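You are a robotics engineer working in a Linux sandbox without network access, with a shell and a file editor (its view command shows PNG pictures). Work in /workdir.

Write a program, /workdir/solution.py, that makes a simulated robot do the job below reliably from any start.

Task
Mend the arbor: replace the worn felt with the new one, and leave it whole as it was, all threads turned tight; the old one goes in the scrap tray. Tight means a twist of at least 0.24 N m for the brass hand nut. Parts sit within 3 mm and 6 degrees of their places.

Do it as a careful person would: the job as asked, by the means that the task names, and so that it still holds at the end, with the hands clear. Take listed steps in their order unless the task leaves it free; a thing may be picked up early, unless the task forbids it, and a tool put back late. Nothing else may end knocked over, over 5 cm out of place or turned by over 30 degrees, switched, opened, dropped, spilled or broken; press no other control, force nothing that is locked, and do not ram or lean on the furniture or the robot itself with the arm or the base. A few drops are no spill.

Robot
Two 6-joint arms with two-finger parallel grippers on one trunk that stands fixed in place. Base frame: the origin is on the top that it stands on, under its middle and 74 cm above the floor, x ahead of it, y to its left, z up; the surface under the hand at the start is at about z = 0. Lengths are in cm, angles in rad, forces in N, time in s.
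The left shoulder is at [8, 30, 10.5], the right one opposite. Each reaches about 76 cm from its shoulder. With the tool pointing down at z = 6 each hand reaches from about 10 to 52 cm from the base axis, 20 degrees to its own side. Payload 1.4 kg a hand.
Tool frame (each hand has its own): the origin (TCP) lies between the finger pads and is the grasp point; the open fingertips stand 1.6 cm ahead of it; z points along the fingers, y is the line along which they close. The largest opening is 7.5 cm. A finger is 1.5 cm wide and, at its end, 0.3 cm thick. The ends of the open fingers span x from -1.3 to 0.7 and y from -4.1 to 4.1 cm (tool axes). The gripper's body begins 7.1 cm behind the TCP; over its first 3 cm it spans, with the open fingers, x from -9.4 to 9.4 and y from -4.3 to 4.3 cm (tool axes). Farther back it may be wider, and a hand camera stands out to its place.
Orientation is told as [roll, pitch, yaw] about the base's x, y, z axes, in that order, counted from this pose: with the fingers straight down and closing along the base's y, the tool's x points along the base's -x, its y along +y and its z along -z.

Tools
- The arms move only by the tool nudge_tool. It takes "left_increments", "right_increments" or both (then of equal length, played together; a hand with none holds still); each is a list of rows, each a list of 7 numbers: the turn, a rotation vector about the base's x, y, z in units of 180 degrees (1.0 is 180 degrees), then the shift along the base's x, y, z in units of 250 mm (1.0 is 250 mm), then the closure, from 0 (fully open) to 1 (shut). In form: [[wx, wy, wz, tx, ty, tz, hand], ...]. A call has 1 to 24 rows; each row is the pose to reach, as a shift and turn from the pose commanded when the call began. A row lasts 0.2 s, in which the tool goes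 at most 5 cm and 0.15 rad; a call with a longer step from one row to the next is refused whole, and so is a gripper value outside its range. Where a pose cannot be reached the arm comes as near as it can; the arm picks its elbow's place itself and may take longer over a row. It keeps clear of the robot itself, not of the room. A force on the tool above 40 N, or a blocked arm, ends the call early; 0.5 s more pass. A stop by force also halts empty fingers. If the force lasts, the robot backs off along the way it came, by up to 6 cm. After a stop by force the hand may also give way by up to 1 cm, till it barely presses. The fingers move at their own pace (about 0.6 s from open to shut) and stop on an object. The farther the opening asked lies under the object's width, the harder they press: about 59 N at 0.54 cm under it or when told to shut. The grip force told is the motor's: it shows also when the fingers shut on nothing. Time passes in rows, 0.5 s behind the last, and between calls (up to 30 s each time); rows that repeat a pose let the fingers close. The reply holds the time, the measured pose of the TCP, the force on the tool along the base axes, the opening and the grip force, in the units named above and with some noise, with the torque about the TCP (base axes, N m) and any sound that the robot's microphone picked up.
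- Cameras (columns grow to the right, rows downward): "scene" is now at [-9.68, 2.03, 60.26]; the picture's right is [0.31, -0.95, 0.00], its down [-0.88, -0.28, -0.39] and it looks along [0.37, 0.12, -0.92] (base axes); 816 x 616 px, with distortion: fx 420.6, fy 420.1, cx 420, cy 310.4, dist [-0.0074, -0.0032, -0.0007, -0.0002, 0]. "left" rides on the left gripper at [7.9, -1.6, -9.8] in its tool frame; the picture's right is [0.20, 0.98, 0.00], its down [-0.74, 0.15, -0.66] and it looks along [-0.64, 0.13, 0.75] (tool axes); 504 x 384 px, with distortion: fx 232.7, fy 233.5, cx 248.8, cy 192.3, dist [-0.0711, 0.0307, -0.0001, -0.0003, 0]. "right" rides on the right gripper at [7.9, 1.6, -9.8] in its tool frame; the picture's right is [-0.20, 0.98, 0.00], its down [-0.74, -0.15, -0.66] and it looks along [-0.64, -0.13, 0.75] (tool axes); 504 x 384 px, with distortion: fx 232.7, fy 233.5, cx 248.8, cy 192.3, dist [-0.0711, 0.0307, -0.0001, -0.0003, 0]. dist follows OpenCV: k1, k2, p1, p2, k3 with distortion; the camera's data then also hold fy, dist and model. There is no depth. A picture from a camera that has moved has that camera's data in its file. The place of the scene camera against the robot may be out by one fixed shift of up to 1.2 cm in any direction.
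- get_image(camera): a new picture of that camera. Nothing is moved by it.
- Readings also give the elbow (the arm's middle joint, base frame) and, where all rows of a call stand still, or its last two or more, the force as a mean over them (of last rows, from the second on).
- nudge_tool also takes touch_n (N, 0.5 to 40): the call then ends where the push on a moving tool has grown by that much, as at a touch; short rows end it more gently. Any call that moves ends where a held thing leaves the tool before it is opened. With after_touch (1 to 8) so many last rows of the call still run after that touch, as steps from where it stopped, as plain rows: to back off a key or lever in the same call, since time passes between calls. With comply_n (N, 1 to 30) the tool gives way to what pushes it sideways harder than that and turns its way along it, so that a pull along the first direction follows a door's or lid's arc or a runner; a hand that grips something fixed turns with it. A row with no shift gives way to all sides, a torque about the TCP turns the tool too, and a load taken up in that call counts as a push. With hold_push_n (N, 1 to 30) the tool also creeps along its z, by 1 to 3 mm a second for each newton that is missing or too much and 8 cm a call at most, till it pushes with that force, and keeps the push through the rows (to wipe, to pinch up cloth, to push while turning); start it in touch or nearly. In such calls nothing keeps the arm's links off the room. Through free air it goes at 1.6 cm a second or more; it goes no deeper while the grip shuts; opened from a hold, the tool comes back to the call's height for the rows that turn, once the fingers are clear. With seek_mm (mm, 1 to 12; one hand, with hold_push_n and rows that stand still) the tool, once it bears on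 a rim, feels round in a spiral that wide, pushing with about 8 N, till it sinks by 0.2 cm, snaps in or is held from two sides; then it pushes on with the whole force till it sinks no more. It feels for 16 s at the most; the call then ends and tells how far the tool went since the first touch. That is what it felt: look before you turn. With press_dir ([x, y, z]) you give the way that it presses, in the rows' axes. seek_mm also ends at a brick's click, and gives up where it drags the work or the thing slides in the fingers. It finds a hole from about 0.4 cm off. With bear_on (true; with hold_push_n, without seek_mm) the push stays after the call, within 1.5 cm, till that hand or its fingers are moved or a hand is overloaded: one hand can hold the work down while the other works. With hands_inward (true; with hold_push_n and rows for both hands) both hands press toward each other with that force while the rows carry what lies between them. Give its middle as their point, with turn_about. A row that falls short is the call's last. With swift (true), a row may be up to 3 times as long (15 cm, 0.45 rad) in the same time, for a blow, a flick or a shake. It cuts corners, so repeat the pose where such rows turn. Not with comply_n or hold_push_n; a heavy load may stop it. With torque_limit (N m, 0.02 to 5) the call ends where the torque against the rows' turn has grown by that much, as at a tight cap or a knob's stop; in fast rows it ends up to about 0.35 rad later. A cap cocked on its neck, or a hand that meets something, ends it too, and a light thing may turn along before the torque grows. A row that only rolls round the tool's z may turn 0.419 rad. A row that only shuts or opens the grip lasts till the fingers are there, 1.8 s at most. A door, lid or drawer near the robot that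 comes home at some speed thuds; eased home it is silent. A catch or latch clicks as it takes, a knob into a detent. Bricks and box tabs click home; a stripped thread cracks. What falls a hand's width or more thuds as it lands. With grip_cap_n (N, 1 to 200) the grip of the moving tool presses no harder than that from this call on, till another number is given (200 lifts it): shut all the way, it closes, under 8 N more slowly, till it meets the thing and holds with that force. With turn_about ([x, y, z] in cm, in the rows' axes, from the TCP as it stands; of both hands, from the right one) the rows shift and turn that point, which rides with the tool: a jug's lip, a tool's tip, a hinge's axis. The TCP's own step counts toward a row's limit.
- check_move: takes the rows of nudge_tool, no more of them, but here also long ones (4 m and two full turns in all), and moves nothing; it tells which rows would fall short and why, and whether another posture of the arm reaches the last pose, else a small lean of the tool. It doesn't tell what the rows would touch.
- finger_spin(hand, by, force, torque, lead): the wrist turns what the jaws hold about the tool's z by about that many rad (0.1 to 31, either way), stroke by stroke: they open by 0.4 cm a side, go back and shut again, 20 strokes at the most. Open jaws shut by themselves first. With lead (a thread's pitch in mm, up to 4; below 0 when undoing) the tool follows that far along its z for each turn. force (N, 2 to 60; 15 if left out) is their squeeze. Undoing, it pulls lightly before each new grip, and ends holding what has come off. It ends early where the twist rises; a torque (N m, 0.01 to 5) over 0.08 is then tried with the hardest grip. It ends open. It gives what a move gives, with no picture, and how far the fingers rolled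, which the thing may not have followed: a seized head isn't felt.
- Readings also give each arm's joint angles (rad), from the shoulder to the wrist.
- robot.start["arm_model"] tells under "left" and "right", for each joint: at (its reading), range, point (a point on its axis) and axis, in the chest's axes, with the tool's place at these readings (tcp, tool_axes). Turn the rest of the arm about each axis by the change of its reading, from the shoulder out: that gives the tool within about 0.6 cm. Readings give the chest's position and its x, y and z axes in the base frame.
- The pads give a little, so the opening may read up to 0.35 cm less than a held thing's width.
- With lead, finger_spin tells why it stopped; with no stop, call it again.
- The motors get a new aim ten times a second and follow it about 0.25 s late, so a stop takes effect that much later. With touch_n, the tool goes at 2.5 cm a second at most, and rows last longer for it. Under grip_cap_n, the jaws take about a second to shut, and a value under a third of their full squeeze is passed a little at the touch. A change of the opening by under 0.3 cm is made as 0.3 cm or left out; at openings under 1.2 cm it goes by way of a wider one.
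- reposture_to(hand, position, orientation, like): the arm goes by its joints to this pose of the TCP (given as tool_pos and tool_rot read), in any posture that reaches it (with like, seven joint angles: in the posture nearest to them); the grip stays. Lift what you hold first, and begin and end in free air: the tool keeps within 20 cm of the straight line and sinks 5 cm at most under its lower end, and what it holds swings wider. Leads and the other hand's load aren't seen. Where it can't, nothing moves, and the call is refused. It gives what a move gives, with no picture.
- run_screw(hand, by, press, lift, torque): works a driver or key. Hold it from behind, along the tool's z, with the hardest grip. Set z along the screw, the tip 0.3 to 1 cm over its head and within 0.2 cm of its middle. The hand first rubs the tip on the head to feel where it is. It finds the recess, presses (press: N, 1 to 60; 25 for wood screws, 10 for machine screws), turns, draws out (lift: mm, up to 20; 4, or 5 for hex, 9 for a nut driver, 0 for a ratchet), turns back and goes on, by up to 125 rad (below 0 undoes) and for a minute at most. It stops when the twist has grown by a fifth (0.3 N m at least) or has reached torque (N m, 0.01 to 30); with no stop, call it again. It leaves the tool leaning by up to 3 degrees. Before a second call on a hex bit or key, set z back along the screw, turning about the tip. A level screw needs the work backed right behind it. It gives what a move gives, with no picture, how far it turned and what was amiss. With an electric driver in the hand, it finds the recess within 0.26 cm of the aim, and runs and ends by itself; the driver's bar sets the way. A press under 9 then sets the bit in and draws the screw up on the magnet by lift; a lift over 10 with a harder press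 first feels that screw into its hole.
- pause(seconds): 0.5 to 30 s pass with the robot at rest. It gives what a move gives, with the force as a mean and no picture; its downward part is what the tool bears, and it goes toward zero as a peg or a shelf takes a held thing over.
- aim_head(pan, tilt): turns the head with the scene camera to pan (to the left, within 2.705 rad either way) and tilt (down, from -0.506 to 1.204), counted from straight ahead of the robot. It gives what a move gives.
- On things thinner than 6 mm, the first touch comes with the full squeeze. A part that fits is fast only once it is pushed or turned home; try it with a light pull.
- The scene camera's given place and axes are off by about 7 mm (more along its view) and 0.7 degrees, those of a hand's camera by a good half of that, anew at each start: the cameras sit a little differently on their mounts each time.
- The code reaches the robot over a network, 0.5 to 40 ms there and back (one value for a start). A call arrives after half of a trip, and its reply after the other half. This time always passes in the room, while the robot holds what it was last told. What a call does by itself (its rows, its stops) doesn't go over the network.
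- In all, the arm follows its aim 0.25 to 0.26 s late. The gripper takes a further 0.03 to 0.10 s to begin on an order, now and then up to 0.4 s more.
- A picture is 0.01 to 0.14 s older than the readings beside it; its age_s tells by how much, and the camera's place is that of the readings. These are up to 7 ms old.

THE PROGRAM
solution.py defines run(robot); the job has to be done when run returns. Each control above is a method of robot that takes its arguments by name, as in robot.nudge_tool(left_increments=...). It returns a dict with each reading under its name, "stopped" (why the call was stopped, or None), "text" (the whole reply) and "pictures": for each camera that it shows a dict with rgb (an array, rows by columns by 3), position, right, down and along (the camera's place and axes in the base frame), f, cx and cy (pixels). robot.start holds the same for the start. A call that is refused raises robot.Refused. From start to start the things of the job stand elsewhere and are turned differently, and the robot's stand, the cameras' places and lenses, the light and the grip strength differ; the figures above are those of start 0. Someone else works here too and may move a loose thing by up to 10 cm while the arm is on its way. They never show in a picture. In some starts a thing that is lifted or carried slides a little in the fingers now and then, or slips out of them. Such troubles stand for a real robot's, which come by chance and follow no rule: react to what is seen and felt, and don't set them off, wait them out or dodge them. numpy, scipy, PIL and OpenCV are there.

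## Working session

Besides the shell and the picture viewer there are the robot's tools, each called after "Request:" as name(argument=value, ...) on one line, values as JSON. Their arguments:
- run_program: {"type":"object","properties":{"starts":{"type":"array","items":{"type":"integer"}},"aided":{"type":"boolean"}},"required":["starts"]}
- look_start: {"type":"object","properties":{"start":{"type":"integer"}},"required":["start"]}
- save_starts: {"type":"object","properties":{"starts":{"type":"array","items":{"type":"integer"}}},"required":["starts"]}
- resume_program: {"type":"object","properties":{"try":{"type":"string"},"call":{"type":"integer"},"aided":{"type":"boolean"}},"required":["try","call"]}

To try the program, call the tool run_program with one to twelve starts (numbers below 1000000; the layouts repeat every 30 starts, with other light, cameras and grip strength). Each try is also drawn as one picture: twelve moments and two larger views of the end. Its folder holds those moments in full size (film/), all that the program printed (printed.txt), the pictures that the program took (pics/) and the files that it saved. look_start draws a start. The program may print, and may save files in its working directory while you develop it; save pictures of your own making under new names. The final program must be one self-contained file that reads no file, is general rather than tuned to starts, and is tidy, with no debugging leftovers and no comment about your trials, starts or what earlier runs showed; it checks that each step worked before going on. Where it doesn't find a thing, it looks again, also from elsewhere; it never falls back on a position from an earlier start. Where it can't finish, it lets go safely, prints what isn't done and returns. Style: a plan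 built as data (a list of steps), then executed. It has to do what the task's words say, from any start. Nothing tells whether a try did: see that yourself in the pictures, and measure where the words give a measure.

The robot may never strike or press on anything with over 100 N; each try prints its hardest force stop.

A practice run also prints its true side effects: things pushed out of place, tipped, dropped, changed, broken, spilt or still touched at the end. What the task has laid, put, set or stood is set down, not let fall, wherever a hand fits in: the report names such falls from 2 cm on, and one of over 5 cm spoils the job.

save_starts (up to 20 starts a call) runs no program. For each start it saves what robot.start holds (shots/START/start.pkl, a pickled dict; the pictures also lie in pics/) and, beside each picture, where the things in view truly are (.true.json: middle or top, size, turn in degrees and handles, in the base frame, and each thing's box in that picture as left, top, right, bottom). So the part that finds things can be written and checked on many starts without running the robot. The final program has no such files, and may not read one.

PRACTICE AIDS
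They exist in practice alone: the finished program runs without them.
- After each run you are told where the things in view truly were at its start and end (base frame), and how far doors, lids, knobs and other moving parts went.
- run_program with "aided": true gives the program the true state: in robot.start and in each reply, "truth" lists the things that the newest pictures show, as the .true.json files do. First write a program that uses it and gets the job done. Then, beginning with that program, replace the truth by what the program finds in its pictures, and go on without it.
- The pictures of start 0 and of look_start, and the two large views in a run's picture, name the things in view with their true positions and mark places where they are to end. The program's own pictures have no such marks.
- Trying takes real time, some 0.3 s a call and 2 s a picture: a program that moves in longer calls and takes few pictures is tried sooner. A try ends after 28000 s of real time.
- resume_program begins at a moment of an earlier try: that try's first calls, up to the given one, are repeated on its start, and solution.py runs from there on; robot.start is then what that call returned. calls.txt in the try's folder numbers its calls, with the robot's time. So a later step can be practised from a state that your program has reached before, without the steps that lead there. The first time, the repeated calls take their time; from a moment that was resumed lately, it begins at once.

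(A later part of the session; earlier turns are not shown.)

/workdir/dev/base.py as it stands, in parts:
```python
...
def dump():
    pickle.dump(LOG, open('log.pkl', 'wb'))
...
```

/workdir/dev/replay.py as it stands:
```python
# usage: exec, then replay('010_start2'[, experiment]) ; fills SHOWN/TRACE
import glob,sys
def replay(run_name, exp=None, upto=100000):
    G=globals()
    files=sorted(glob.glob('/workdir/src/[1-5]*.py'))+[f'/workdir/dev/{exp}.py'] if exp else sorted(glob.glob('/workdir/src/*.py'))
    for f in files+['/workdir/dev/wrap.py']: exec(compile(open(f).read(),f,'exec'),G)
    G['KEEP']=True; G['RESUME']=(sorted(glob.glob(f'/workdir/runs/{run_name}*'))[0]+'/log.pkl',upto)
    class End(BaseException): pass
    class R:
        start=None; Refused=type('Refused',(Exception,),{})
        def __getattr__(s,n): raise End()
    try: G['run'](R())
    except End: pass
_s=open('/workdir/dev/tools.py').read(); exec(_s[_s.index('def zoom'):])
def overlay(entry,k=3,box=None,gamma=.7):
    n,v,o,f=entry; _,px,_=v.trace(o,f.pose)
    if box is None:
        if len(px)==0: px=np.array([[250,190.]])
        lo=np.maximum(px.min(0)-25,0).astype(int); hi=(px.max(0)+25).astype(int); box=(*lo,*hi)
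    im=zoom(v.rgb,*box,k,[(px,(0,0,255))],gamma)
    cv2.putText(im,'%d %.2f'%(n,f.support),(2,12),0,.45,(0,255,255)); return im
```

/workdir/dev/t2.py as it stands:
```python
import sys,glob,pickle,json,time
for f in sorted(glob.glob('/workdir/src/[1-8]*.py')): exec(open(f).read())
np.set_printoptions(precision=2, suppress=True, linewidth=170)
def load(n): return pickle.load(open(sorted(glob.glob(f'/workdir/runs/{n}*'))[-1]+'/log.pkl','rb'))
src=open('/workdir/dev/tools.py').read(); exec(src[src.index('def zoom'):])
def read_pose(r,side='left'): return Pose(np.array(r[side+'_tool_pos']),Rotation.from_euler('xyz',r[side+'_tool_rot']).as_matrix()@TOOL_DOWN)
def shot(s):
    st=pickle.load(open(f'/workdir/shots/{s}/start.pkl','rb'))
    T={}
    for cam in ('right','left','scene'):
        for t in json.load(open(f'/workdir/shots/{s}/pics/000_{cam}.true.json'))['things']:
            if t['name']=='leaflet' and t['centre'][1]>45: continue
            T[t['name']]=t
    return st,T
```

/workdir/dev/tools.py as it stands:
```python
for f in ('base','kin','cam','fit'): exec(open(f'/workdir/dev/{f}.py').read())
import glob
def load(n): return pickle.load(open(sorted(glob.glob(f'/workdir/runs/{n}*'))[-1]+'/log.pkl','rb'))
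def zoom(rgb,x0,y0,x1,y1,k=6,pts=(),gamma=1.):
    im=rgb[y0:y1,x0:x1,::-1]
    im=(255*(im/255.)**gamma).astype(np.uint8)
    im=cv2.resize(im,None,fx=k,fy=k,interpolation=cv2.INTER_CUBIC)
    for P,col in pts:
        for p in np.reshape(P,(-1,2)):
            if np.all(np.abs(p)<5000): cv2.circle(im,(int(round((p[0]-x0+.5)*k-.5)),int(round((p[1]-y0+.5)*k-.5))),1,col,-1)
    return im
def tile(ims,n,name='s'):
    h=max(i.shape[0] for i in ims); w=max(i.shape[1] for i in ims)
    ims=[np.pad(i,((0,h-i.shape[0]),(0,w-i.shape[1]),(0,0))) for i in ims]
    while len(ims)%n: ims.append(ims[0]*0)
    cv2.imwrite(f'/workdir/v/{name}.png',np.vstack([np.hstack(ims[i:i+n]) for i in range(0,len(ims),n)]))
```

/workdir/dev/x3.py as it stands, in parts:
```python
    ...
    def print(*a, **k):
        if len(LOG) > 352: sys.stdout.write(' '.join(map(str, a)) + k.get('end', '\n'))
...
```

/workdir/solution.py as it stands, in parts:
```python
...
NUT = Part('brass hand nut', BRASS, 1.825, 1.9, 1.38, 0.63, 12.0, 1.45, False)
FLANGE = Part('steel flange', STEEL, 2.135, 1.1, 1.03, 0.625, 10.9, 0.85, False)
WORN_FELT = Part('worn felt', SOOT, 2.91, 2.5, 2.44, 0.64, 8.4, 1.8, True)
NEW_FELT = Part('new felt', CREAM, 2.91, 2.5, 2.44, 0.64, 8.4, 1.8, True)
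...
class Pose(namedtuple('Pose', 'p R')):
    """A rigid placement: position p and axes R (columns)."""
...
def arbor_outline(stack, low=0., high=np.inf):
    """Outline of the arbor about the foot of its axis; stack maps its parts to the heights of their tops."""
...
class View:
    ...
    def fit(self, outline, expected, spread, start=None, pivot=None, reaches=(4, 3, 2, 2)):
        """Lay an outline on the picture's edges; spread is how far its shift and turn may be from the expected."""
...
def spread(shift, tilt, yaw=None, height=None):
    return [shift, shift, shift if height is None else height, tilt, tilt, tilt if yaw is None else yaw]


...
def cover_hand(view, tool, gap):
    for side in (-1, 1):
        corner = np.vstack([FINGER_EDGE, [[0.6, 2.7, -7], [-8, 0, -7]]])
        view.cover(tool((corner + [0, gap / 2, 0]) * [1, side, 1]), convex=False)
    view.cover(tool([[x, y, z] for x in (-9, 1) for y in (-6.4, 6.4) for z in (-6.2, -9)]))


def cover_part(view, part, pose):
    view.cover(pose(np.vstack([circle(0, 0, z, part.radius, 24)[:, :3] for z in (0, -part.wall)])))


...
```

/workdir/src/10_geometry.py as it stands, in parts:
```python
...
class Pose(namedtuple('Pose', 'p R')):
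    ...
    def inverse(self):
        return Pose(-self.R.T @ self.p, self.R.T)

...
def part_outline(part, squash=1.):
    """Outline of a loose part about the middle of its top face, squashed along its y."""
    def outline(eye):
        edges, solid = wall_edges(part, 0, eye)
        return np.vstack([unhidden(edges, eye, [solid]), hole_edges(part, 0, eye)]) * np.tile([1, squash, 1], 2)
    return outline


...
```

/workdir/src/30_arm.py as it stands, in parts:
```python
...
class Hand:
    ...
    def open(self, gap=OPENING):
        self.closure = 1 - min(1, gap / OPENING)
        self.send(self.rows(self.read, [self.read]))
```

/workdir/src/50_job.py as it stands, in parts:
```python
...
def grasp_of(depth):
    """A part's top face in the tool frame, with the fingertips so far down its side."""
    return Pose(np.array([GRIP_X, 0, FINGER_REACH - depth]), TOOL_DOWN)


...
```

```bash
cd /workdir; cat > /tmp/a.py <<'E'
exec(open('/workdir/dev/t2.py').read())
L=load('026_start0')
for i in (82,83,84,85,86): print(i,L[i][1].keys(),[l for l in L[i][2]['text'].split('\n') if not l.startswith(('right','chest','head','left_elbow','left_joint'))],L[i][2]['stopped'])
E
python3 /tmp/a.py; grep -A60 "^screw_on\|^tighten" runs/026_start6/trace.txt | tail -5 >/dev/null; awk '/gauge 14.0/{c++} c>=2' runs/026_start6/trace.txt | grep -v "turn_nut\|arbor\|pic left$" | cut -c1-150 | sed 's/n1 d.*w/w/' | head -90
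```

```text
82 dict_keys(['left_increments', 'grip_cap_n']) ['t: 172.9', 'left_tool_pos: [18.85, 6.47, 15.25]', 'left_tool_rot: [0.016, -0.014, -2.696]', 'left_force: [0.4, 0.3, -1.0]', 'left_mean force: [-0.14, 1.03, -0.2]', 'left_moment: [0.03, 0.03, 0.03]', 'left_finger_gap: 3.45', 'left_gripper_force: 45.2', "left joints allow a turn about the tool's z of: [0.524, -3.84]"] None
83 dict_keys(['left_increments']) ['t: 178.1', 'left_tool_pos: [18.74, 6.56, 15.4]', 'left_tool_rot: [-0.009, 0.016, 0.497]', 'left_force: [0.7, -1.7, 0.4]', 'left_moment: [-0.04, 0.02, -0.03]', 'left_finger_gap: 3.45', 'left_gripper_force: 45.0', "left joints allow a turn about the tool's z of: [3.665, -0.524]"] None
84 dict_keys(['left_increments']) ['t: 179.2', 'left_tool_pos: [18.85, 6.51, 15.8]', 'left_tool_rot: [-0.014, 0.016, 0.499]', 'left_force: [-1.0, 0.2, -1.2]', 'left_moment: [-0.01, -0.05, -0.01]', 'left_finger_gap: 3.45', 'left_gripper_force: 44.4', "left joints allow a turn about the tool's z of: [3.665, -0.524]"] None
85 dict_keys(['left_increments']) ['t: 180.2', 'left_tool_pos: [18.9, 6.47, 17.39]', 'left_tool_rot: [-0.021, 0.014, 0.501]', 'left_force: [-1.0, 1.1, -0.9]', 'left_moment: [0.01, -0.04, 0.04]', 'left_finger_gap: 2.73', 'left_gripper_force: 0.1', "left joints allow a turn about the tool's z of: [3.665, -0.524]"] None
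86 dict_keys(['left_increments']) ['t: 181.2', 'left_tool_pos: [18.86, 6.48, 17.4]', 'left_tool_rot: [-0.02, 0.016, 0.501]', 'left_force: [-1.6, 0.6, -0.7]', 'left_mean force: [-1.49, 1.0, -1.68]', 'left_moment: [0.01, -0.04, 0.04]', 'left_finger_gap: 5.0', 'left_gripper_force: 0.0', "left joints allow a turn about the tool's z of: [3.665, -0.524]"] None
  gauge 14.02 [(0.88, 109)]
  #264 t469 w0.595 F [-0.9, 2.4, 0.1] Mz -0.02 gap 4.95
   #265 t471 w0.597 F [-0.7, 0.3, 0.3] Mz -0.04 gap 3.47
  #266 t476 n23 d [-0.29  0.35 -0.29] w3.08 -> [18.51  6.1  14.32] yaw-2.595 F [1.5, -1.0, 2.5] Mz 0.08 gap 3.45
regrip_nut 1.60
   #267 t477 w-2.597 F [1.5, -1.7, 1.6] Mz 0.05 gap 4.95
  #268 t482 n23 d [ 0.39 -0.16  0.12] w-3.09 -> [18.89  6.22 14.22] yaw0.585 F [2.8, -2.3, 1.8] Mz -0.07 gap 4.95
   #269 pic left [('brass', [19.0, 7.0, 13.0], 0)]
  gauge 13.91 [(0.91, 116)]
  #270 t483 w0.604 F [0.9, 0.5, -1.6] Mz -0.06 gap 4.95
   #271 t484 w0.608 F [1.3, -1.0, 1.2] Mz -0.04 gap 3.47
  #272 t490 n24 d [-0.31  0.11 -0.34] w-1.20 -> [18.68  5.94 14.17] yaw-0.579 F [-1.0, 1.9, 0.7] Mz 0.1 gap 3.45
  #273 t495 n24 d [-0.09  0.2  -0.05] w-1.20 -> [18.44  5.97 14.21] yaw-1.786 F [2.2, -2.7, 2.7] Mz 0.03 gap 3.45
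  #274 t499 n16 d [0.11 0.03 0.08] w-0.80 -> [18.49  6.09 14.28] yaw-2.587 F [0.6, -2.2, 2.8] Mz 0.01 gap 3.45
regrip_nut 1.60
   #275 t500 w-2.594 F [-0.5, -1.2, 0.9] Mz 0.04 gap 4.95
  #276 t505 n23 d [ 0.44 -0.18  0.22] w-3.09 -> [19.    6.19 14.32] yaw0.590 F [2.5, -3.1, 1.8] Mz -0.02 gap 4.95
  gauge 13.81 [(0.93, 116)]
  #278 t506 w0.599 F [-1.5, 2.6, -1.6] Mz -0.05 gap 4.95
   #279 t507 w0.597 F [-0.8, 2.1, 0.0] Mz 0.02 gap 3.45
  #280 t511 n24 d [-0.32  0.11 -0.33] w-1.20 -> [18.95  5.97 14.23] yaw0.192 F [2.4, -2.1, 1.7] Mz -0.09 gap 3.43 stopped in row 11 (left hand): the t
regrip_nut 0.30 200
   #281 t512 w0.196 F [1.7, -2.4, 1.9] Mz 0.03 gap 4.95
  #282 t514 n7 d [-0.42  0.11 -0.01] w-0.90 -> [18.51  6.14 14.25] yaw-0.700 F [-1.2, 2.8, -2.6] Mz 0.03 gap 4.95
   #283 pic left [('steel', [19.0, 7.0, 11.4], 0), ('brass', [19.0, 7.0, 12.9], 0)]
  gauge 13.88 [(0.93, 115)]
   #284 t515 w-0.702 F [-0.8, 3.1, 0.2] Mz 0.02 gap 3.5
twist_nut 0.75
   #285 t516 w-0.703 F [0.6, 0.4, -1.0] Mz 0.1 gap 3.5
   #286 t516 w-0.722 F [0.1, 1.2, 0.8] Mz 0.1 gap 3.5
   #287 t517 w-0.749 F [0.1, 2.2, 0.5] Mz 0.12 gap 3.5
   #288 t518 w-0.752 F [0.1, 2.2, -0.5] Mz 0.22 gap 3.5
   #289 t518 w-0.784 F [0.7, -0.6, 0.1] Mz 0.12 gap 3.5
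   #290 t519 w-0.801 F [-2.3, 5.7, 0.2] Mz 0.04 gap 3.5
   #291 t520 w-0.862 F [0.9, -1.2, 1.2] Mz 0.07 gap 3.49
   #292 t521 w-0.930 F [1.5, -1.2, 1.3] Mz 0.07 gap 3.49
   #293 t521 w-0.993 F [1.9, -1.4, 2.1] Mz 0.07 gap 3.49
   #294 t522 w-1.051 F [-0.4, 4.7, 0.3] Mz 0.09 gap 3.49
   #295 t523 w-1.108 F [0.0, 1.5, 0.1] Mz 0.14 gap 3.49
   #296 t524 w-1.168 F [-0.1, 3.7, 0.4] Mz 0.16 gap 3.49
   #297 t524 w-1.225 F [-0.2, 5.2, -0.2] Mz 0.12 gap 3.49
twist_nut = False
regrip_nut 0.30 200
   #298 t525 w-1.232 F [0.9, -0.8, 1.2] Mz 0.02 gap 5.0
  #299 t526 n4 d [ 0.09 -0.06 -0.  ] w0.53 -> [18.47  6.14 14.12] yaw-0.722 F [-4.1, 3.5, -3.7] Mz 0.06 gap 5.0
   #300 pic left [('new f', [19.0, 7.0, 9.6], 0)]
  gauge 13.88 [(0.93, 115)]
  #301 t527 w-0.698 F [0.3, -1.2, 1.4] Mz -0.06 gap 5.0
   #302 t529 w-0.700 F [-0.9, 0.6, -0.3] Mz -0.01 gap 3.49
twist_nut 0.73
   #303 t530 w-0.701 F [-4.6, 3.4, -0.4] Mz 0.2 gap 3.49
   #304 t530 w-0.705 F [-1.2, 0.2, -0.5] Mz 0.29 gap 3.49
   #305 t531 w-0.709 F [-1.9, -0.4, 1.0] Mz 0.4 gap 3.49
   #306 t532 w-0.714 F [-3.9, 3.5, -0.1] Mz 0.6 gap 3.49
   #307 t532 w-0.770 F [-0.4, -5.6, 3.1] Mz 0.09 gap 3.49
   #308 t533 w-0.778 F [-1.1, 0.6, 0.0] Mz 0.25 gap 3.49
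   #309 t534 w-0.780 F [-4.1, 3.3, -0.5] Mz 0.38 gap 3.49
   #310 t535 w-0.803 F [-1.1, -0.4, 0.7] Mz 0.38 gap 3.49
   #311 t535 w-0.817 F [1.4, -3.5, 0.2] Mz 0.39 gap 3.47
   #312 t536 w-0.871 F [-0.9, -0.7, -0.4] Mz 0.15 gap 3.47
   #313 t537 w-0.918 F [2.3, -5.8, 3.2] Mz 0.36 gap 3.47
   #314 t538 w-0.939 F [0.4, -1.7, -0.7] Mz 0.17 gap 3.43
   #315 t538 w-1.005 F [0.4, -1.5, 1.6] Mz 0.17 gap 3.43
   #316 t539 w-1.065 F [-0.2, -2.2, 1.9] Mz 0.19 gap 3.42
   #317 t540 w-1.101 F [-0.2, -2.3, 1.7] Mz 0.37 gap 3.43
   #318 t540 w-1.120 F [-1.3, 2.2, 0.3] Mz 0.39 gap 3.43
   #319 t541 w-1.129 F [0.6, -0.3, 0.4] Mz 0.59 gap 3.43
twist_nut = False
regrip_nut 0.30 200
   #320 t542 w-1.183 F [0.4, 1.4, -0.7] Mz 0.05 gap 4.93
  #321 t543 n4 d [-0.15  0.02 -0.08] w0.48 -> [18.44  6.09 14.13] yaw-0.722 F [2.7, -3.1, 2.0] Mz -0.05 gap 4.93
  gauge 13.88 [(0.89, 111)]
  #323 t544 w-0.702 F [1.8, -4.0, 2.1] Mz -0.09 gap 4.93
   #324 t546 w-0.698 F [-0.6, 0.0, -0.1] Mz 0.02 gap 3.47
twist_nut 0.71
   #325 t546 w-0.703 F [-0.5, 1.0, 0.4] Mz 0.18 gap 3.47
   #326 t547 w-0.705 F [1.4, -1.2, 0.5] Mz 0.31 gap 3.47
   #327 t548 w-0.707 F [-2.5, 0.7, 3.0] Mz 0.47 gap 3.47
   #328 t548 w-0.709 F [-0.2, 0.5, -0.6] Mz 0.63 gap 3.47
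   #329 t549 w-0.709 F [-1.3, 0.3, 0.4] Mz 0.76 gap 3.47
twist_nut = True
regrip_nut 0.30 200
   #330 t550 w-0.780 F [0.0, 0.8, -0.5] Mz 0.07 gap 4.96
  #331 t551 w-0.724 F [-0.5, 1.8, -1.0] Mz -0.05 gap 4.96
  gauge 13.89 [(0.87, 115)]
   #333 t552 w-0.723 F [-1.1, 2.0, 0.2] Mz -0.04 gap 3.47
twist_nut 0.69
   #334 t553 w-0.727 F [-0.1, 2.6, 0.5] Mz 0.22 gap 3.47
   #335 t554 w-0.729 F [-2.4, 2.1, -0.4] Mz 0.3 gap 3.47
   #336 t554 w-0.730 F [-2.4, 3.7, 0.3] Mz 0.4 gap 3.47
```

```bash
cd /workdir; for r in 017 018 019 020 022 023; do echo "== $r"; cat runs/${r}_start2/printed.txt | cut -c1-700 | head -44; done | head -120
```

```text
== 017
grip read yaw -19.3 seen yaw -17.0 nut -169.0 M [-0.41 -0.06  0.05] F [-0.9  1.1  1. ] gap 3.51 nut in hand [-0.35  0.01  0.27]
0 read yaw -19.7 seen yaw -17.2 nut -169.0 M [-0.24  0.03  0.32] F [-1.8  1.5 -0.6] gap 3.51 nut in hand [-0.35  0.01  0.26]
1 read yaw -20.2 seen yaw -17.6 nut -169.0 M [ 0.09 -0.03  0.52] F [-0.9  1.6 -0.3] gap 3.51 nut in hand [-0.34  0.01  0.27]
2 read yaw -22.3 seen yaw -19.7 nut -170.0 M [ 0.28 -0.04  0.54] F [ 0.4 -2.2  3.8] gap 3.51 nut in hand [-0.3   0.02  0.3 ]
3 read yaw -25.3 seen yaw -22.7 nut -169.0 M [ 0.14 -0.03  0.39] F [-2.2  0.8 -0.7] gap 3.51 nut in hand [-0.27  0.01  0.35]
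4 read yaw -28.4 seen yaw -25.8 nut -169.0 M [0.15 0.01 0.31] F [-1.1 -0.4  1.7] gap 3.47 nut in hand [-0.2   0.02  0.39]
5 read yaw -31.4 seen yaw -28.9 nut -169.0 M [ 0.27 -0.04  0.21] F [-0.8 -0.1  0.9] gap 3.47 nut in hand [-0.13  0.02  0.42]
6 read yaw -34.3 seen yaw -31.9 nut -170.0 M [ 0.45 -0.09  0.17] F [ 1.8 -5.5  3.8] gap 3.43 nut in hand [-0.05  0.02  0.42]
7 read yaw -35.6 seen yaw -33.0 nut -170.0 M [ 0.24 -0.01  0.29] F [ 0.5 -0.3  2.9] gap 3.43 nut in hand [-0.03  0.02  0.44]
8 read yaw -37.8 seen yaw -35.2 nut -172.0 M [-0.11 -0.08  0.28] F [ 0.1  0.9 -0.3] gap 3.43 nut in hand [-0.01  0.02  0.43]
regrip read yaw -48.5 seen yaw -46.0 nut -172.0 M [-0.19  0.12  0.  ] F [-0.7  0.   2.2] gap 3.47 nut in hand [-0.44  0.02  0.33]
0 read yaw -48.0 seen yaw -45.6 nut -172.0 M [-0.23  0.12  0.  ] F [0.8 0.6 2.9] gap 3.47 nut in hand [-0.43  0.02  0.4 ]
1 read yaw -47.1 seen yaw -44.8 nut -172.0 M [-0.02  0.04 -0.16] F [ 0.7 -0.7  3.9] gap 3.47 nut in hand [-0.4   0.01  0.44]
2 read yaw -46.5 seen yaw -44.3 nut -171.0 M [-0.22  0.13 -0.21] F [-2.1  2.4 -0.1] gap 3.47 nut in hand [-0.39  0.01  0.44]
3 read yaw -44.9 seen yaw -42.6 nut -171.0 M [-0.04  0.1  -0.28] F [ 0.5 -0.5  0.6] gap 3.47 nut in hand [-0.42  0.02  0.45]
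4 read yaw -42.7 seen yaw -40.5 nut -171.0 M [ 0.02  0.1  -0.14] F [-1.2 -1.  -0.7] gap 3.43 nut in hand [-0.43  0.02  0.47]
5 read yaw -41.4 seen yaw -39.1 nut -171.0 M [-0.05  0.15 -0.14] F [ 0.3  0.2 -0.3] gap 3.43 nut in hand [-0.41  0.02  0.45]
calls 339 real 96 cpu 18 troubles []
== 018
stop read yaw -66.5 nut -169.0 M [ 0.19 -0.13 -0.02] gap 3.43 in hand [-0.26  0.02  0.25] z 12.0
0 read yaw -66.6 nut -169.0 M [ 0.19 -0.22  0.15] gap 3.43 in hand [-0.26  0.02  0.25] z 12.0
1 read yaw -66.8 nut -170.0 M [ 0.09 -0.1   0.4 ] gap 3.43 in hand [-0.27  0.02  0.26] z 12.0
2 read yaw -67.8 nut -170.0 M [ 0.03 -0.01  0.57] gap 3.43 in hand [-0.27  0.02  0.26] z 12.0
3 read yaw -68.6 nut -170.0 M [-0.03 -0.03  0.68] gap 3.43 in hand [-0.26  0.02  0.25] z 12.0
4 read yaw -69.5 nut -170.0 M [-0.15 -0.04  0.8 ] gap 3.43 in hand [-0.28  0.02  0.26] z 12.0
0 read yaw -69.4 nut -170.0 M [-0.03  0.23  0.54] gap 3.43 in hand [-0.28  0.01  0.26] z 12.0
-1 read yaw -69.3 nut -170.0 M [0.08 0.16 0.18] gap 3.43 in hand [-0.29  0.01  0.26] z 12.0
-2 read yaw -68.9 nut -170.0 M [ 0.07  0.33 -0.11] gap 3.43 in hand [-0.29  0.02  0.26] z 12.0
-3 read yaw -68.3 nut -170.0 M [-0.04  0.21 -0.29] gap 3.43 in hand [-0.29  0.02  0.26] z 12.0
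-4 read yaw -67.2 nut -170.0 M [ 0.1   0.18 -0.51] gap 3.43 in hand [-0.28  0.02  0.26] z 12.0
-5 read yaw -66.0 nut -169.0 M [-0.09  0.15 -0.74] gap 3.43 in hand [-0.29  0.03  0.27] z 12.0
-6 read yaw -64.6 nut -169.0 M [ 0.09  0.14 -0.7 ] gap 3.43 in hand [-0.27  0.03  0.27] z 12.0
-7 read yaw -62.4 nut -169.0 M [ 0.17 -0.19 -0.78] gap 3.47 in hand [-0.24  0.02  0.25] z 12.0
-8 read yaw -60.0 nut -169.0 M [ 0.03  0.   -0.72] gap 3.47 in hand [-0.29  0.03  0.27] z 12.0
-9 read yaw -56.5 nut -169.0 M [-0.12  0.21 -0.62] gap 3.51 in hand [-0.27  0.02  0.28] z 12.0
-10 read yaw -53.8 nut -169.0 M [ 0.   0.1 -0.5] gap 3.51 in hand [-0.23  0.02  0.3 ] z 12.0
-11 read yaw -50.9 nut -169.0 M [ 0.01  0.01 -0.51] gap 3.51 in hand [-0.21  0.02  0.32] z 12.0
-12 read yaw -47.9 nut -169.0 M [-0.07 -0.05 -0.32] gap 3.51 in hand [-0.19  0.02  0.37] z 12.0
-13 read yaw -45.1 nut -169.0 M [-0.02  0.08 -0.2 ] gap 3.47 in hand [-0.17  0.02  0.44] z 12.0
-14 read yaw -42.2 nut -168.0 M [-0.04  0.19 -0.26] gap 3.47 in hand [-0.12  0.02  0.42] z 12.0
-15 read yaw -39.9 nut -168.0 M [ 0.01 -0.05 -0.12] gap 3.43 in hand [-0.05  0.03  0.41] z 12.0
calls 339 real 83 cpu 15 troubles []
== 019
(26 -78 M0.04 g3.43) (-30 -133 M0.01 g3.43) 
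tighten 0.25
(-33 -137 M0.10 g3.43) (-37 -140 M0.05 g3.43) (-40 -143 M0.11 g3.43) (-44 -147 M0.09 g3.43) (-47 -150 M0.15 g3.43) (-48 -151 M0.04 g3.43) (-51 -154 M0.09 g3.43) (-55 -158 M0.06 g3.43) (-58 -161 M0.04 g3.43) (-62 -165 M0.15 g3.43) (-63 -166 M0.12 g3.43) (-66 -169 M0.14 g3.43) (-68 -170 M0.40 g3.43) 
undo
(-68 -170 M0.16 g3.43) (-68 -170 M0.02 g3.43) (-67 -170 M-0.07 g3.43) (-66 -169 M-0.08 g3.43) (-66 -169 M-0.17 g3.43) (-64 -166 M-0.12 g3.43) 
tighten 0.4
(-65 -167 M0.17 g3.43) (-65 -167 M0.29 g3.43) (-65 -168 M0.31 g3.43) (-67 -170 M0.25 g3.43) (-69 -171 M0.16 g3.43) (-70 -172 M0.20 g3.43) (-71 -173 M0.42 g3.43) 
undo
(-70 -173 M0.05 g3.43) (-70 -173 M-0.13 g3.43) (-70 -172 M-0.10 g3.43) (-69 -172 M-0.15 g3.43) (-67 -169 M-0.07 g3.43) 
tighten 0.55
(-68 -170 M0.07 g3.43) (-71 -173 M0.23 g3.43) (-72 -174 M0.12 g3.43) (-75 -177 M0.26 g3.43) (-76 -179 M0.14 g3.43) (-80 178 M0.12 g3.43) (-84 174 M0.09 g3.43) (-88 170 M0.10 g3.43) (-91 167 M0.11 g3.43) (-95 163 M0.10 g3.43) (-96 162 M0.35 g3.43) (-96 162 M0.50 g3.43) (-97 162 M0.62 g3.43) 
undo
(-97 162 M0.49 g3.43) (-97 162 M0.23 g3.43) (-96 162 M0.13 g3.43) (-96 162 M-0.07 g3.43) (-95 163 M-0.09 g3.43) (-94 164 M-0.11 g3.43) (-92 166 M-0.06 g3.43) calls 400 real 169 cpu 17 troubles []
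== 020
(26 -78 M0.04 g3.43) (-30 -133 M0.01 g3.43) 
tighten 0.25
(-33 -137 M0.10 g3.43) (-37 -140 M0.05 g3.43) (-40 -143 M0.11 g3.43) (-44 -147 M0.09 g3.43) (-47 -150 M0.15 g3.43) (-48 -151 M0.04 g3.43) (-51 -154 M0.09 g3.43) (-55 -158 M0.06 g3.43) (-58 -161 M0.04 g3.43) (-62 -165 M0.15 g3.43) (-63 -166 M0.12 g3.43) (-66 -169 M0.14 g3.43) (-68 -170 M0.40 g3.43) 
undo
(-68 -170 M0.16 g3.43) (-68 -170 M0.02 g3.43) (-67 -170 M-0.07 g3.43) (-66 -169 M-0.08 g3.43) (-66 -169 M-0.17 g3.43) (-64 -166 M-0.12 g3.43) 
tighten 0.4
(-65 -167 M0.17 g3.43) (-65 -167 M0.29 g3.43) (-65 -168 M0.31 g3.43) (-67 -170 M0.25 g3.43) (-69 -171 M0.16 g3.43) (-70 -172 M0.20 g3.43) (-71 -173 M0.42 g3.43) 
undo
(-70 -173 M0.05 g3.43) (-70 -173 M-0.13 g3.43) (-70 -172 M-0.10 g3.43) (-69 -172 M-0.15 g3.43) (-67 -169 M-0.07 g3.43) 
tighten 0.55
(-68 -170 M0.07 g3.43) (-71 -173 M0.23 g3.43) (-72 -174 M0.12 g3.43) (-75 -177 M0.26 g3.43) (-76 -179 M0.14 g3.43) (-80 178 M0.12 g3.43) (-84 174 M0.09 g3.43) (-88 170 M0.10 g3.43) (-91 167 M0.11 g3.43) (-95 163 M0.10 g3.43) (-96 162 M0.35 g3.43) (-96 162 M0.50 g3.43) (-97 162 M0.62 g3.43) 
undo
(-97 162 M0.49 g3.43) (-97 162 M0.23 g3.43) (-96 162 M0.13 g3.43) (-96 162 M-0.07 g3.43) (-95 163 M-0.09 g3.43) (-94 164 M-0.11 g3.43) (-92 166 M-0.06 g3.43) 
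MORE

tighten
(26 166 M0.68 g3.43) 
undo
(26 166 M0.17 g3.43) (26 166 M-0.11 g3.43) (27 166 M-0.20 g3.43) (30 169 M-0.06 g3.43) 
tighten
(30 169 M0.59 g3.43) 
undo
(30 169 M0.13 g3.43) (30 169 M-0.18 g3.43) (31 170 M-0.28 g3.43) (34 172 M-0.20 g3.43) 
tighten
(34 172 M0.38 g3.43) (33 172 M0.63 g3.43) 
undo
(33 172 M0.19 g3.43) (34 172 M-0.07 g3.43) (34 173 M-0.36 g3.43) (37 174 M-0.30 g3.43) 
tighten
(36 174 M0.34 g3.43) (35 174 M0.50 g3.43) (35 174 M0.81 g3.43) 
undo
(35 174 M0.37 g3.43) (35 174 M-0.04 g3.43) (36 174 M-0.31 g3.43) (37 174 M-0.49 g3.43) (38 175 M-0.61 g3.43) (42 179 M-0.30 g3.43) 
tighten
(41 179 M0.29 g3.43) (41 179 M0.48 g3.43) (40 179 M0.68 g3.43) (39 179 M0.75 g3.43) 
undo
(39 179 M0.39 g3.43) (39 179 M0.03 g3.43) (40 179 M-0.05 g3.43) (42 -180 M-0.32 g3.43) (44 -178 M-0.26 g3.43) 
tighten
(44 -178 M0.39 g3.43) (43 -178 M0.54 g3.43) (42 -178 M0.72 g3.43) (41 -178 M0.80 g3.43) 
undo
(41 -178 M0.62 g3.43) (42 -178 M0.12 g3.43) (43 -178 M-0.17 g3.43) (43 -178 M-0.37 g3.43) (46 -177 M-0.14 g3.43) (49 -174 M-0.13 g3.43) 
tighten
(48 -174 M0.38 g3.43) (47 -174 M0.58 g3.43) (46 -174 M0.78 g3.43) (46 -174 M0.87 g3.43) 
undo
(46 -174 M0.55 g3.43) (46 -174 M0.18 g3.43) (47 -174 M-0.11 g3.43) (47 -174 M-0.44 g3.43) (49 -174 M-0.49 g3.43) (52 -171 M-0.36 g3.43) calls 520 real 165 cpu 15 troubles []
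== 022
(-37 -90 M-0.05 F-0 g3.47) 
undo
(-37 -90 M-0.11 F0 g3.47) (-36 -90 M-0.14 F-0 g3.47) (-36 -89 M-0.14 F0 g3.47) (-35 -88 M-0.08 F-0 g3.47) (-34 -88 M-0.13 F1 g3.47) (-34 -87 M-0.14 F0 g3.47) (-22 -75 M-0.12 F-0 g3.47) 
tighten 0.4
(-25 -78 M0.08 F-0 g3.47) (-29 -82 M0.07 F1 g3.47) (-34 -86 M0.09 F0 g3.47) (-38 -91 M0.10 F-0 g3.47) (-43 -95 M0.11 F2 g3.47) (-47 -100 M0.08 F0 g3.47) (-52 -104 M0.15 F-0 g3.47) (-55 -107 M0.31 F-0 g3.47) (-56 -108 M0.32 F1 g3.47) (-57 -108 M0.39 F1 g3.47) (-58 -109 M0.34 F-0 g3.47) (-59 -109 M0.33 F1 g3.47) (-61 -110 M0.27 F1 g3.47) (-63 -110 M0.22 F1 g3.47) (-64 -111 M0.15 F0 g3.43) (-69 -115 M0.17 F1 g3.43) (-71 -117 M0.14 F-0 g3.43) (-75 -120 M0.13 F1 g3.43) (-79 -123 M0.19 F2 g3.43) (-80 -124 M0.21 F1 g3.43) (-81 -125 M0.18 F1 g3.43) (-82 -126 M0.21 F1 g3.43) (-84 -128 M0.10 F3 g3.43) (-89 -133 M0.09 F2 g3.43) (-93 -137 M0.18 F3 g3.43) (-94 -137 M0.19 F1 g3.43) (-95 -139 M0.21 F1 g3.4
undo
(-99 -143 M-0.02 F1 g3.43) (-99 -143 M-0.09 F1 g3.43) (-98 -142 M-0.15 F0 g3.43) (-98 -142 M-0.15 F0 g3.43) (-97 -141 M-0.11 F0 g3.43) (-96 -140 M-0.10 F-0 g3.43) (-85 -129 M-0.11 F-1 g3.43) 
tighten 0.6
(-86 -130 M0.37 F0 g3.43) (-88 -131 M0.16 F1 g3.43) (-92 -136 M0.14 F1 g3.43) (-97 -140 M0.23 F0 g3.43) (-98 -141 M0.21 F0 g3.43) (-99 -143 M0.17 F1 g3.43) (-100 -143 M0.17 F2 g3.43) (-102 -145 M0.25 F-0 g3.43) (-103 -146 M0.13 F2 g3.43) (-107 -151 M0.17 F2 g3.43) (-108 -151 M0.20 F3 g3.43) (-110 -153 M0.15 F2 g3.43) (-114 -157 M0.17 F2 g3.43) (-115 -158 M0.26 F2 g3.43) (-116 -159 M0.21 F1 g3.43) (-118 -161 M0.15 F3 g3.43) (-122 -165 M0.14 F4 g3.43) (-127 -170 M0.10 F3 g3.43) (-129 -171 M0.52 F4 g3.43) (-131 -174 M0.30 F2 g3.43) (-133 -175 M0.28 F2 g3.43) (-135 -177 M0.25 F-0 g3.43) (-136 -178 M0.19 F-0 g3.43) (-136 -178 M0.32 F2 g3.43) (-137 -179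 M0.37 F0 g3.43) (-137 -179 M0.52 F2 g3.43) (
undo
(-143 175 M0.08 F1 g3.43) (-143 175 M-0.06 F5 g3.43) (-143 175 M-0.07 F-0 g3.43) (-143 175 M-0.21 F0 g3.43) (-142 175 M-0.11 F-0 g3.43) (-142 176 M-0.20 F2 g3.43) (-141 177 M-0.20 F3 g3.43) (-141 177 M-0.39 F0 g3.39) (-141 177 M-0.43 F1 g3.39) (-140 177 M-0.40 F-0 g3.39) (-140 177 M-0.48 F-0 g3.39) (-140 177 M-0.49 F1 g3.39) (-140 177 M-0.63 F0 g3.39) (-139 177 M-0.64 F-1 g3.39) (-139 177 M-0.80 F0 g3.39) (-137 179 M-0.42 F0 g3.39) (-125 -177 M-0.08 F1 g3.47) 
tighten 0.8
(-126 -176 M0.14 F1 g3.47) (-130 -177 M0.14 F1 g3.43) (-135 179 M0.13 F5 g3.43) (-140 174 M0.09 F2 g3.43) (-143 172 M0.27 F3 g3.39) (-145 171 M0.16 F2 g3.39) (-150 165 M0.09 F3 g3.39) (-154 161 M0.05 F2 g3.39) (-159 157 M0.11 F3 g3.39) (-164 153 M0.12 F3 g3.39) (-167 149 M0.29 F3 g3.39) (-169 148 M0.22 F4 g3.39) (-169 148 M0.45 F5 g3.39) (-170 148 M0.53 F4 g3.39) (-171 148 M0.53 F3 g3.39) (-172 148 M0.59 F2 g3.39) (-172 148 M0.68 F2 g3.39) (-173 148 M0.72 F1 g3.39) (-174 148 M0.84 F4 g3.43) 
xxxxxxxxxxxxxxxxxxxxxxxxxxxxxxxxxxxxxxxxxxxxxxxxxxxxxxxxxxxxxxxxxxxxxxxxxxxxxxxxxxxxxxxxxxxxxxxxxxxxxxxxxxxxxxxxxxxxxxxxxxxxxxxxxxxxxxxxxxxxxxxxxxxxxxxxxxxxxxxxxxxxxxxxxxxxxxxxxxxxxxxxxxxxxxxxxxxxxxxxxxxxxxxxxxxxxxxxxxxxxxxxxxxxxxxxxxxxxxxxxxxxxxxxxxxxxxxxxxxxxxxxxxxxxxxxxxxxxxxxxxxxxxxxxxxxxxxxxxxxxxxxxxxxxxxxxxxxxxxxxxxxxxxxxxxxxxxxxxxxxxxxxxxxxxxxxxxxxxxxxxxxxxxxxxxxxxxxxxxxxxxxxxxxxxxxxxxxxxxxxxxxxxxxxxxxxxxxxxxxxxxxxxxxxxxxxxxxxxxxxxxxxxxxxxxxxxxxxxxxxxxxxxxxxxxxxxxxxxxxxxxxxxxxxxxxxxxxxxxxxxxxxxxxxxxxxxxxxxxxxxxxxxxxxxxxxxxxxxxxxxxxxxxxxxxxxxxxxxxxxxxxxxxxxxxxxxxxxxxxxxxxxxxxxxxxxxxxxxxxxxxxxxxxxxxxxxxxxxxxxxxxxxxxxxxxxxxxxxxxxxxxxxxxxxxxxxxxxxxxxxxxxxxxxxxxxxxxxxxxxxxxxxxxxxxxxxxxxxxx
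MORE
undoM -0.21 stop (40 149 M0.18 F0 g3.43) 
undoM -0.86 stop (39 148 M0.09 F1 g3.39) 
undoM -0.93 stop (38 148 M0.03 F-0 g3.39) 
```

```bash
cd /workdir; cat > dev/collect.py <<'E'
# collect held-over-spindle and gauge pictures with truth -> /tmp/data_RUN.pkl
exec(open('/workdir/dev/replay.py').read())
import os
def collect(name):
    src=open(f'/workdir/runs/{name}/solution.py').read()
    G={'__name__':'m'}; exec(compile(src,'s','exec'),G)
    G['KEEP']=True; G['RESUME']=(f'/workdir/runs/{name}/log.pkl',10**6)
    Job=G['Job']; out=[]
    f=Job.sight_arbor
    def g(self,view,below=1e9):
        r=f(self,view,below); n=len(G['LOG'])-1
        T={t['name']:t for t in G['LOG'][n][2].get('truth',[])}
        out.append(dict(n=n,picture=view.picture,mount=tuple(self.hand.mount),tool=tuple(view.pose@self.hand.mount.inverse),gap=self.hand.gap,held=self.held and self.held.name,grasp=self.held and tuple(self.grasp),
            stack={p.name:z for p,z in self.stack.items()},arbor=tuple(self.arbor),seen=tuple(r),truth=T,below=below,mat=self.hand.mat))
        return r
    Job.sight_arbor=g
    class End(BaseException): pass
    class R:
        start=None; Refused=type('Refused',(Exception,),{})
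        def __getattr__(s,n): raise End()
    try: G['run'](R())
    except End: pass
    import pickle; pickle.dump(out,open(f'/tmp/data_{name}.pkl','wb')); print(name,len(out))
for n in sys.argv[1:]: collect(n)
E
python3 dev/collect.py 015_start2 026_start5 026_start6 026_start0 2>&1 | grep "^0"
cat > /tmp/b.py <<'E'
exec(open('/workdir/dev/t2.py').read())
PARTS={p.name:p for p in (NUT,FLANGE,WORN_FELT,NEW_FELT)}
def data(name):
    D=pickle.load(open(f'/tmp/data_{name}.pkl','rb'))
    for d in D:
        for k in ('mount','tool','arbor','seen','grasp'): d[k]=d[k] and Pose(*d[k])
        d['stack']={PARTS[k]:z for k,z in d['stack'].items()}; d['held']=d['held'] and PARTS[d['held']]
    return D
def view_of(d,V=None):
    v=(V or View)(d['picture'],d['tool']@d['mount'],d['mat']); cover_hand(v,d['tool'],d['gap'])
    if d['held']: cover_part(v,d['held'],d['tool']@d['grasp'])
    return v
def gammaView(g):
    class V(View):
        @cached_property
        def gradient(self):
            lin=255*(self.rgb.astype(np.float32)/255)**g
            red, green, blue = cv2.split(cv2.GaussianBlur(lin, (0, 0), 0.6))
            grey = (red + green + blue) / 3
            channels = np.dstack([grey, 1.5 * (red - green), 1.5 * (blue - (red + green) / 2)])
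            level = 8*g * (cv2.GaussianBlur(grey, (0, 0), 9) + 20/g**2)[..., None]
            return [cv2.Sobel(channels, cv2.CV_32F, dx, 1 - dx) / level for dx in (1, 0)]
    return V
E
cat > /tmp/a.py <<'E'
exec(open('/tmp/b.py').read())
for name in ('015_start2','026_start5','026_start6'):
  D=data(name)
  for g in (1,2.2):
    V=gammaView(g); res={}
    for d in D[::2]:
        v=view_of(d,V); A=d['seen']; hub=A([0,0,13.4]); ray=(hub-v.pose.p); 
        if np.linalg.norm(ray)>16.5: continue
        ray/=np.linalg.norm(ray); row=[]
        for lo,hi in ((0,6),(8,10.95),(10.95,12.1)):
            f=v.fit(arbor_outline(d['stack'],lo,hi),A,spread(.5,.001),None,hub); row.append((f.pose([0,0,13.4])-hub)@ray)
        res.setdefault(','.join(p.name[:3] for p in d['stack']),[]).append(np.array(row[1:])-row[0])
    print(name,g,{k:(len(a),np.mean(a,0)) for k,a in res.items()})
E
python3 /tmp/a.py
```

```text
015_start2 44
026_start5 95
026_start6 54
026_start0 15
015_start2 1 {'wor,ste,bra': (8, array([-0.01,  0.04])), 'wor,ste': (2, array([0.01, 0.07])), 'wor': (1, array([0.01, 0.01])), '': (4, array([-0.01, -0.01])), 'new': (3, array([-0.02,  0.01])), 'new,ste': (2, array([-0.12,  0.62])), 'new,ste,bra': (2, array([-0.14,  0.37]))}
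015_start2 2.2 {'wor,ste,bra': (8, array([-0.09,  0.05])), 'wor,ste': (2, array([-0.04,  0.04])), 'wor': (1, array([-0.02,  0.02])), '': (4, array([0.02, 0.01])), 'new': (3, array([0.05, 0.02])), 'new,ste': (2, array([-0.08,  0.56])), 'new,ste,bra': (2, array([-0.13,  0.38]))}
026_start5 1 {'wor,ste,bra': (8, array([ 0.04, -0.17])), 'wor,ste': (1, array([ 0.01, -0.08])), 'wor': (1, array([0.01, 0.01])), '': (2, array([-0.13, -0.03])), 'new': (3, array([-0.16, -0.03])), 'new,ste': (25, array([-0.27,  0.14])), 'new,ste,bra': (8, array([-0.2,  0.1]))}
026_start5 2.2 {'wor,ste,bra': (8, array([-0.11, -0.08])), 'wor,ste': (1, array([-0.05, -0.01])), 'wor': (1, array([-0.06,  0.01])), '': (2, array([-0.04, -0.  ])), 'new': (3, array([0.02, 0.02])), 'new,ste': (25, array([-0.2 ,  0.14])), 'new,ste,bra': (8, array([-0.13,  0.08]))}
026_start6 1 {'wor,ste,bra': (8, array([ 0.02, -0.06])), 'wor,ste': (1, array([0.05, 0.06])), 'wor': (2, array([0.01, 0.01])), '': (2, array([-0.02,  0.  ])), 'new': (3, array([-0.08, -0.02])), 'new,ste': (3, array([-0.14,  0.26])), 'new,ste,bra': (8, array([-0.14,  0.4 ]))}
026_start6 2.2 {'wor,ste,bra': (8, array([-0.1, -0. ])), 'wor,ste': (1, array([-0.04,  0.05])), 'wor': (2, array([-0.04,  0.02])), '': (2, array([-0.02,  0.02])), 'new': (3, array([ 0.02, -0.02])), 'new,ste': (3, array([-0.09,  0.42])), 'new,ste,bra': (8, array([-0.11,  0.31]))}
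```

```bash
cd /workdir; cat > /tmp/a.py <<'E'
exec(open('/tmp/b.py').read())
def evaluate(D,g,high,tilt):
    V=gammaView(g); res={}
    for d in D:
        part=d['held']
        if not part or d['tool'].p[2]>16.6 or part.name not in d['truth']: continue
        key=part.name[:5]
        if len(res.get(key,[]))>=6: continue
        v=view_of(d,V); f=v.fit(arbor_outline(d['stack'],high=high),d['arbor'],spread(.15,.006),d['seen'],d['tool'].p)
        local=V(d['picture'],d['mount']); o=part_outline(part, min(1, (d['gap'] + 0.15) / (2 * part.radius)) if part.soft else 1)
        G=local.fit(o,grasp_of(part.grip_depth),[0.4, 0.02, 0.3, 0.01, tilt, 0.01],d['grasp'])
        P=f.pose.inverse@d['tool']@G.pose; t=d['truth'][part.name]
        err=P([0,0,-part.height/2])-(np.array(t['centre'])-[19,7,0]); err=(f.pose.inverse@d['tool']).R.T@err
        res.setdefault(key,[]).append(np.r_[err,np.degrees(G.pose.R[0,2])])
    return ' '.join('%s %s'%(k,np.mean(a,0)) for k,a in res.items())
for name in ('015_start2','026_start5','026_start6'):
  D=data(name); print(name)
  for g,high,tilt in [(1,99,.08),(1,6,.08),(1,8.5,.08),(1,8.5,.003),(1.5,8.5,.003),(2.2,8.5,.003),(2.2,8.5,.08)]:
    print(' ',g,high,tilt,evaluate(D,g,high,tilt))
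E
python3 /tmp/a.py
```

```text
015_start2
  1 99 0.08 new f [-0.07  0.02  0.04  0.  ] steel [-0.13  0.    0.14  0.37] brass [-0.14 -0.02  0.14  0.11]
  1 6 0.08 new f [-0.07  0.03  0.05  0.  ] steel [-0.1   0.05  0.13  0.37] brass [-0.19  0.02  0.05  0.11]
  1 8.5 0.08 new f [-0.07  0.02  0.04  0.  ] steel [-0.12  0.01  0.12  0.37] brass [-0.14 -0.01  0.08  0.11]
  1 8.5 0.003 new f [-0.07  0.02  0.04 -0.  ] steel [-0.11  0.01  0.11  0.01] brass [-0.14 -0.01  0.08  0.  ]
  1.5 8.5 0.003 new f [-0.08  0.02  0.06  0.  ] steel [-0.1   0.01  0.1   0.01] brass [-0.12 -0.01  0.06  0.01]
  2.2 8.5 0.003 new f [-0.09  0.03  0.07  0.01] steel [-0.08  0.01  0.09  0.01] brass [-0.1  -0.02  0.05  0.  ]
  2.2 8.5 0.08 new f [-0.1   0.03  0.08  0.12] steel [-0.09  0.01  0.1   0.15] brass [-0.11 -0.02  0.06  0.12]
026_start5
  1 99 0.08 new f [ 0.01  0.03 -0.1   0.21] steel [-0.15  0.05  0.17  1.34] brass [-0.19  0.06  0.16  0.82]
  1 6 0.08 new f [ 0.03  0.04 -0.1   0.21] steel [-0.15  0.05  0.11  1.34] brass [-0.16  0.03  0.13  0.82]
  1 8.5 0.08 new f [ 0.01  0.03 -0.1   0.21] steel [-0.13  0.05  0.12  1.34] brass [-0.18  0.07  0.11  0.82]
  1 8.5 0.003 new f [ 0.01  0.03 -0.1   0.01] steel [-0.04  0.04  0.01  0.01] brass [-0.12  0.06  0.05  0.01]
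  1.5 8.5 0.003 new f [ 0.    0.03 -0.08  0.01] steel [-0.02  0.04  0.02  0.02] brass [-0.08  0.06  0.01  0.01]
  2.2 8.5 0.003 new f [-0.01  0.03 -0.04  0.03] steel [0.   0.03 0.03 0.02] brass [-0.05  0.04 -0.    0.02]
  2.2 8.5 0.08 new f [-0.02  0.03 -0.05  0.53] steel [-0.03  0.04  0.07  0.68] brass [-0.11  0.04  0.06  0.97]
026_start6
  1 99 0.08 new f [-0.05  0.05  0.01  0.28] steel [-0.19  0.03  0.19  0.84] brass [-0.13 -0.03  0.16  1.05]
  1 6 0.08 new f [-0.04  0.04  0.01  0.28] steel [-0.11  0.06  0.18  0.84] brass [-0.16 -0.04  0.11  1.05]
  1 8.5 0.08 new f [-0.05  0.05  0.01  0.28] steel [-0.18  0.03  0.15  0.84] brass [-0.13 -0.04  0.11  1.05]
  1 8.5 0.003 new f [-0.04  0.05  0.01  0.01] steel [-0.14  0.03  0.1   0.03] brass [-0.05 -0.04  0.03  0.02]
  1.5 8.5 0.003 new f [-0.04  0.05  0.02  0.02] steel [-0.12  0.02  0.08  0.03] brass [-0.03 -0.05  0.    0.02]
  2.2 8.5 0.003 new f [-0.05  0.05  0.04  0.03] steel [-0.1   0.02  0.06  0.02] brass [-0.   -0.05 -0.02  0.03]
  2.2 8.5 0.08 new f [-0.07  0.05  0.05  0.48] steel [-0.11  0.02  0.09  0.44] brass [-0.06 -0.05  0.04  1.  ]
```

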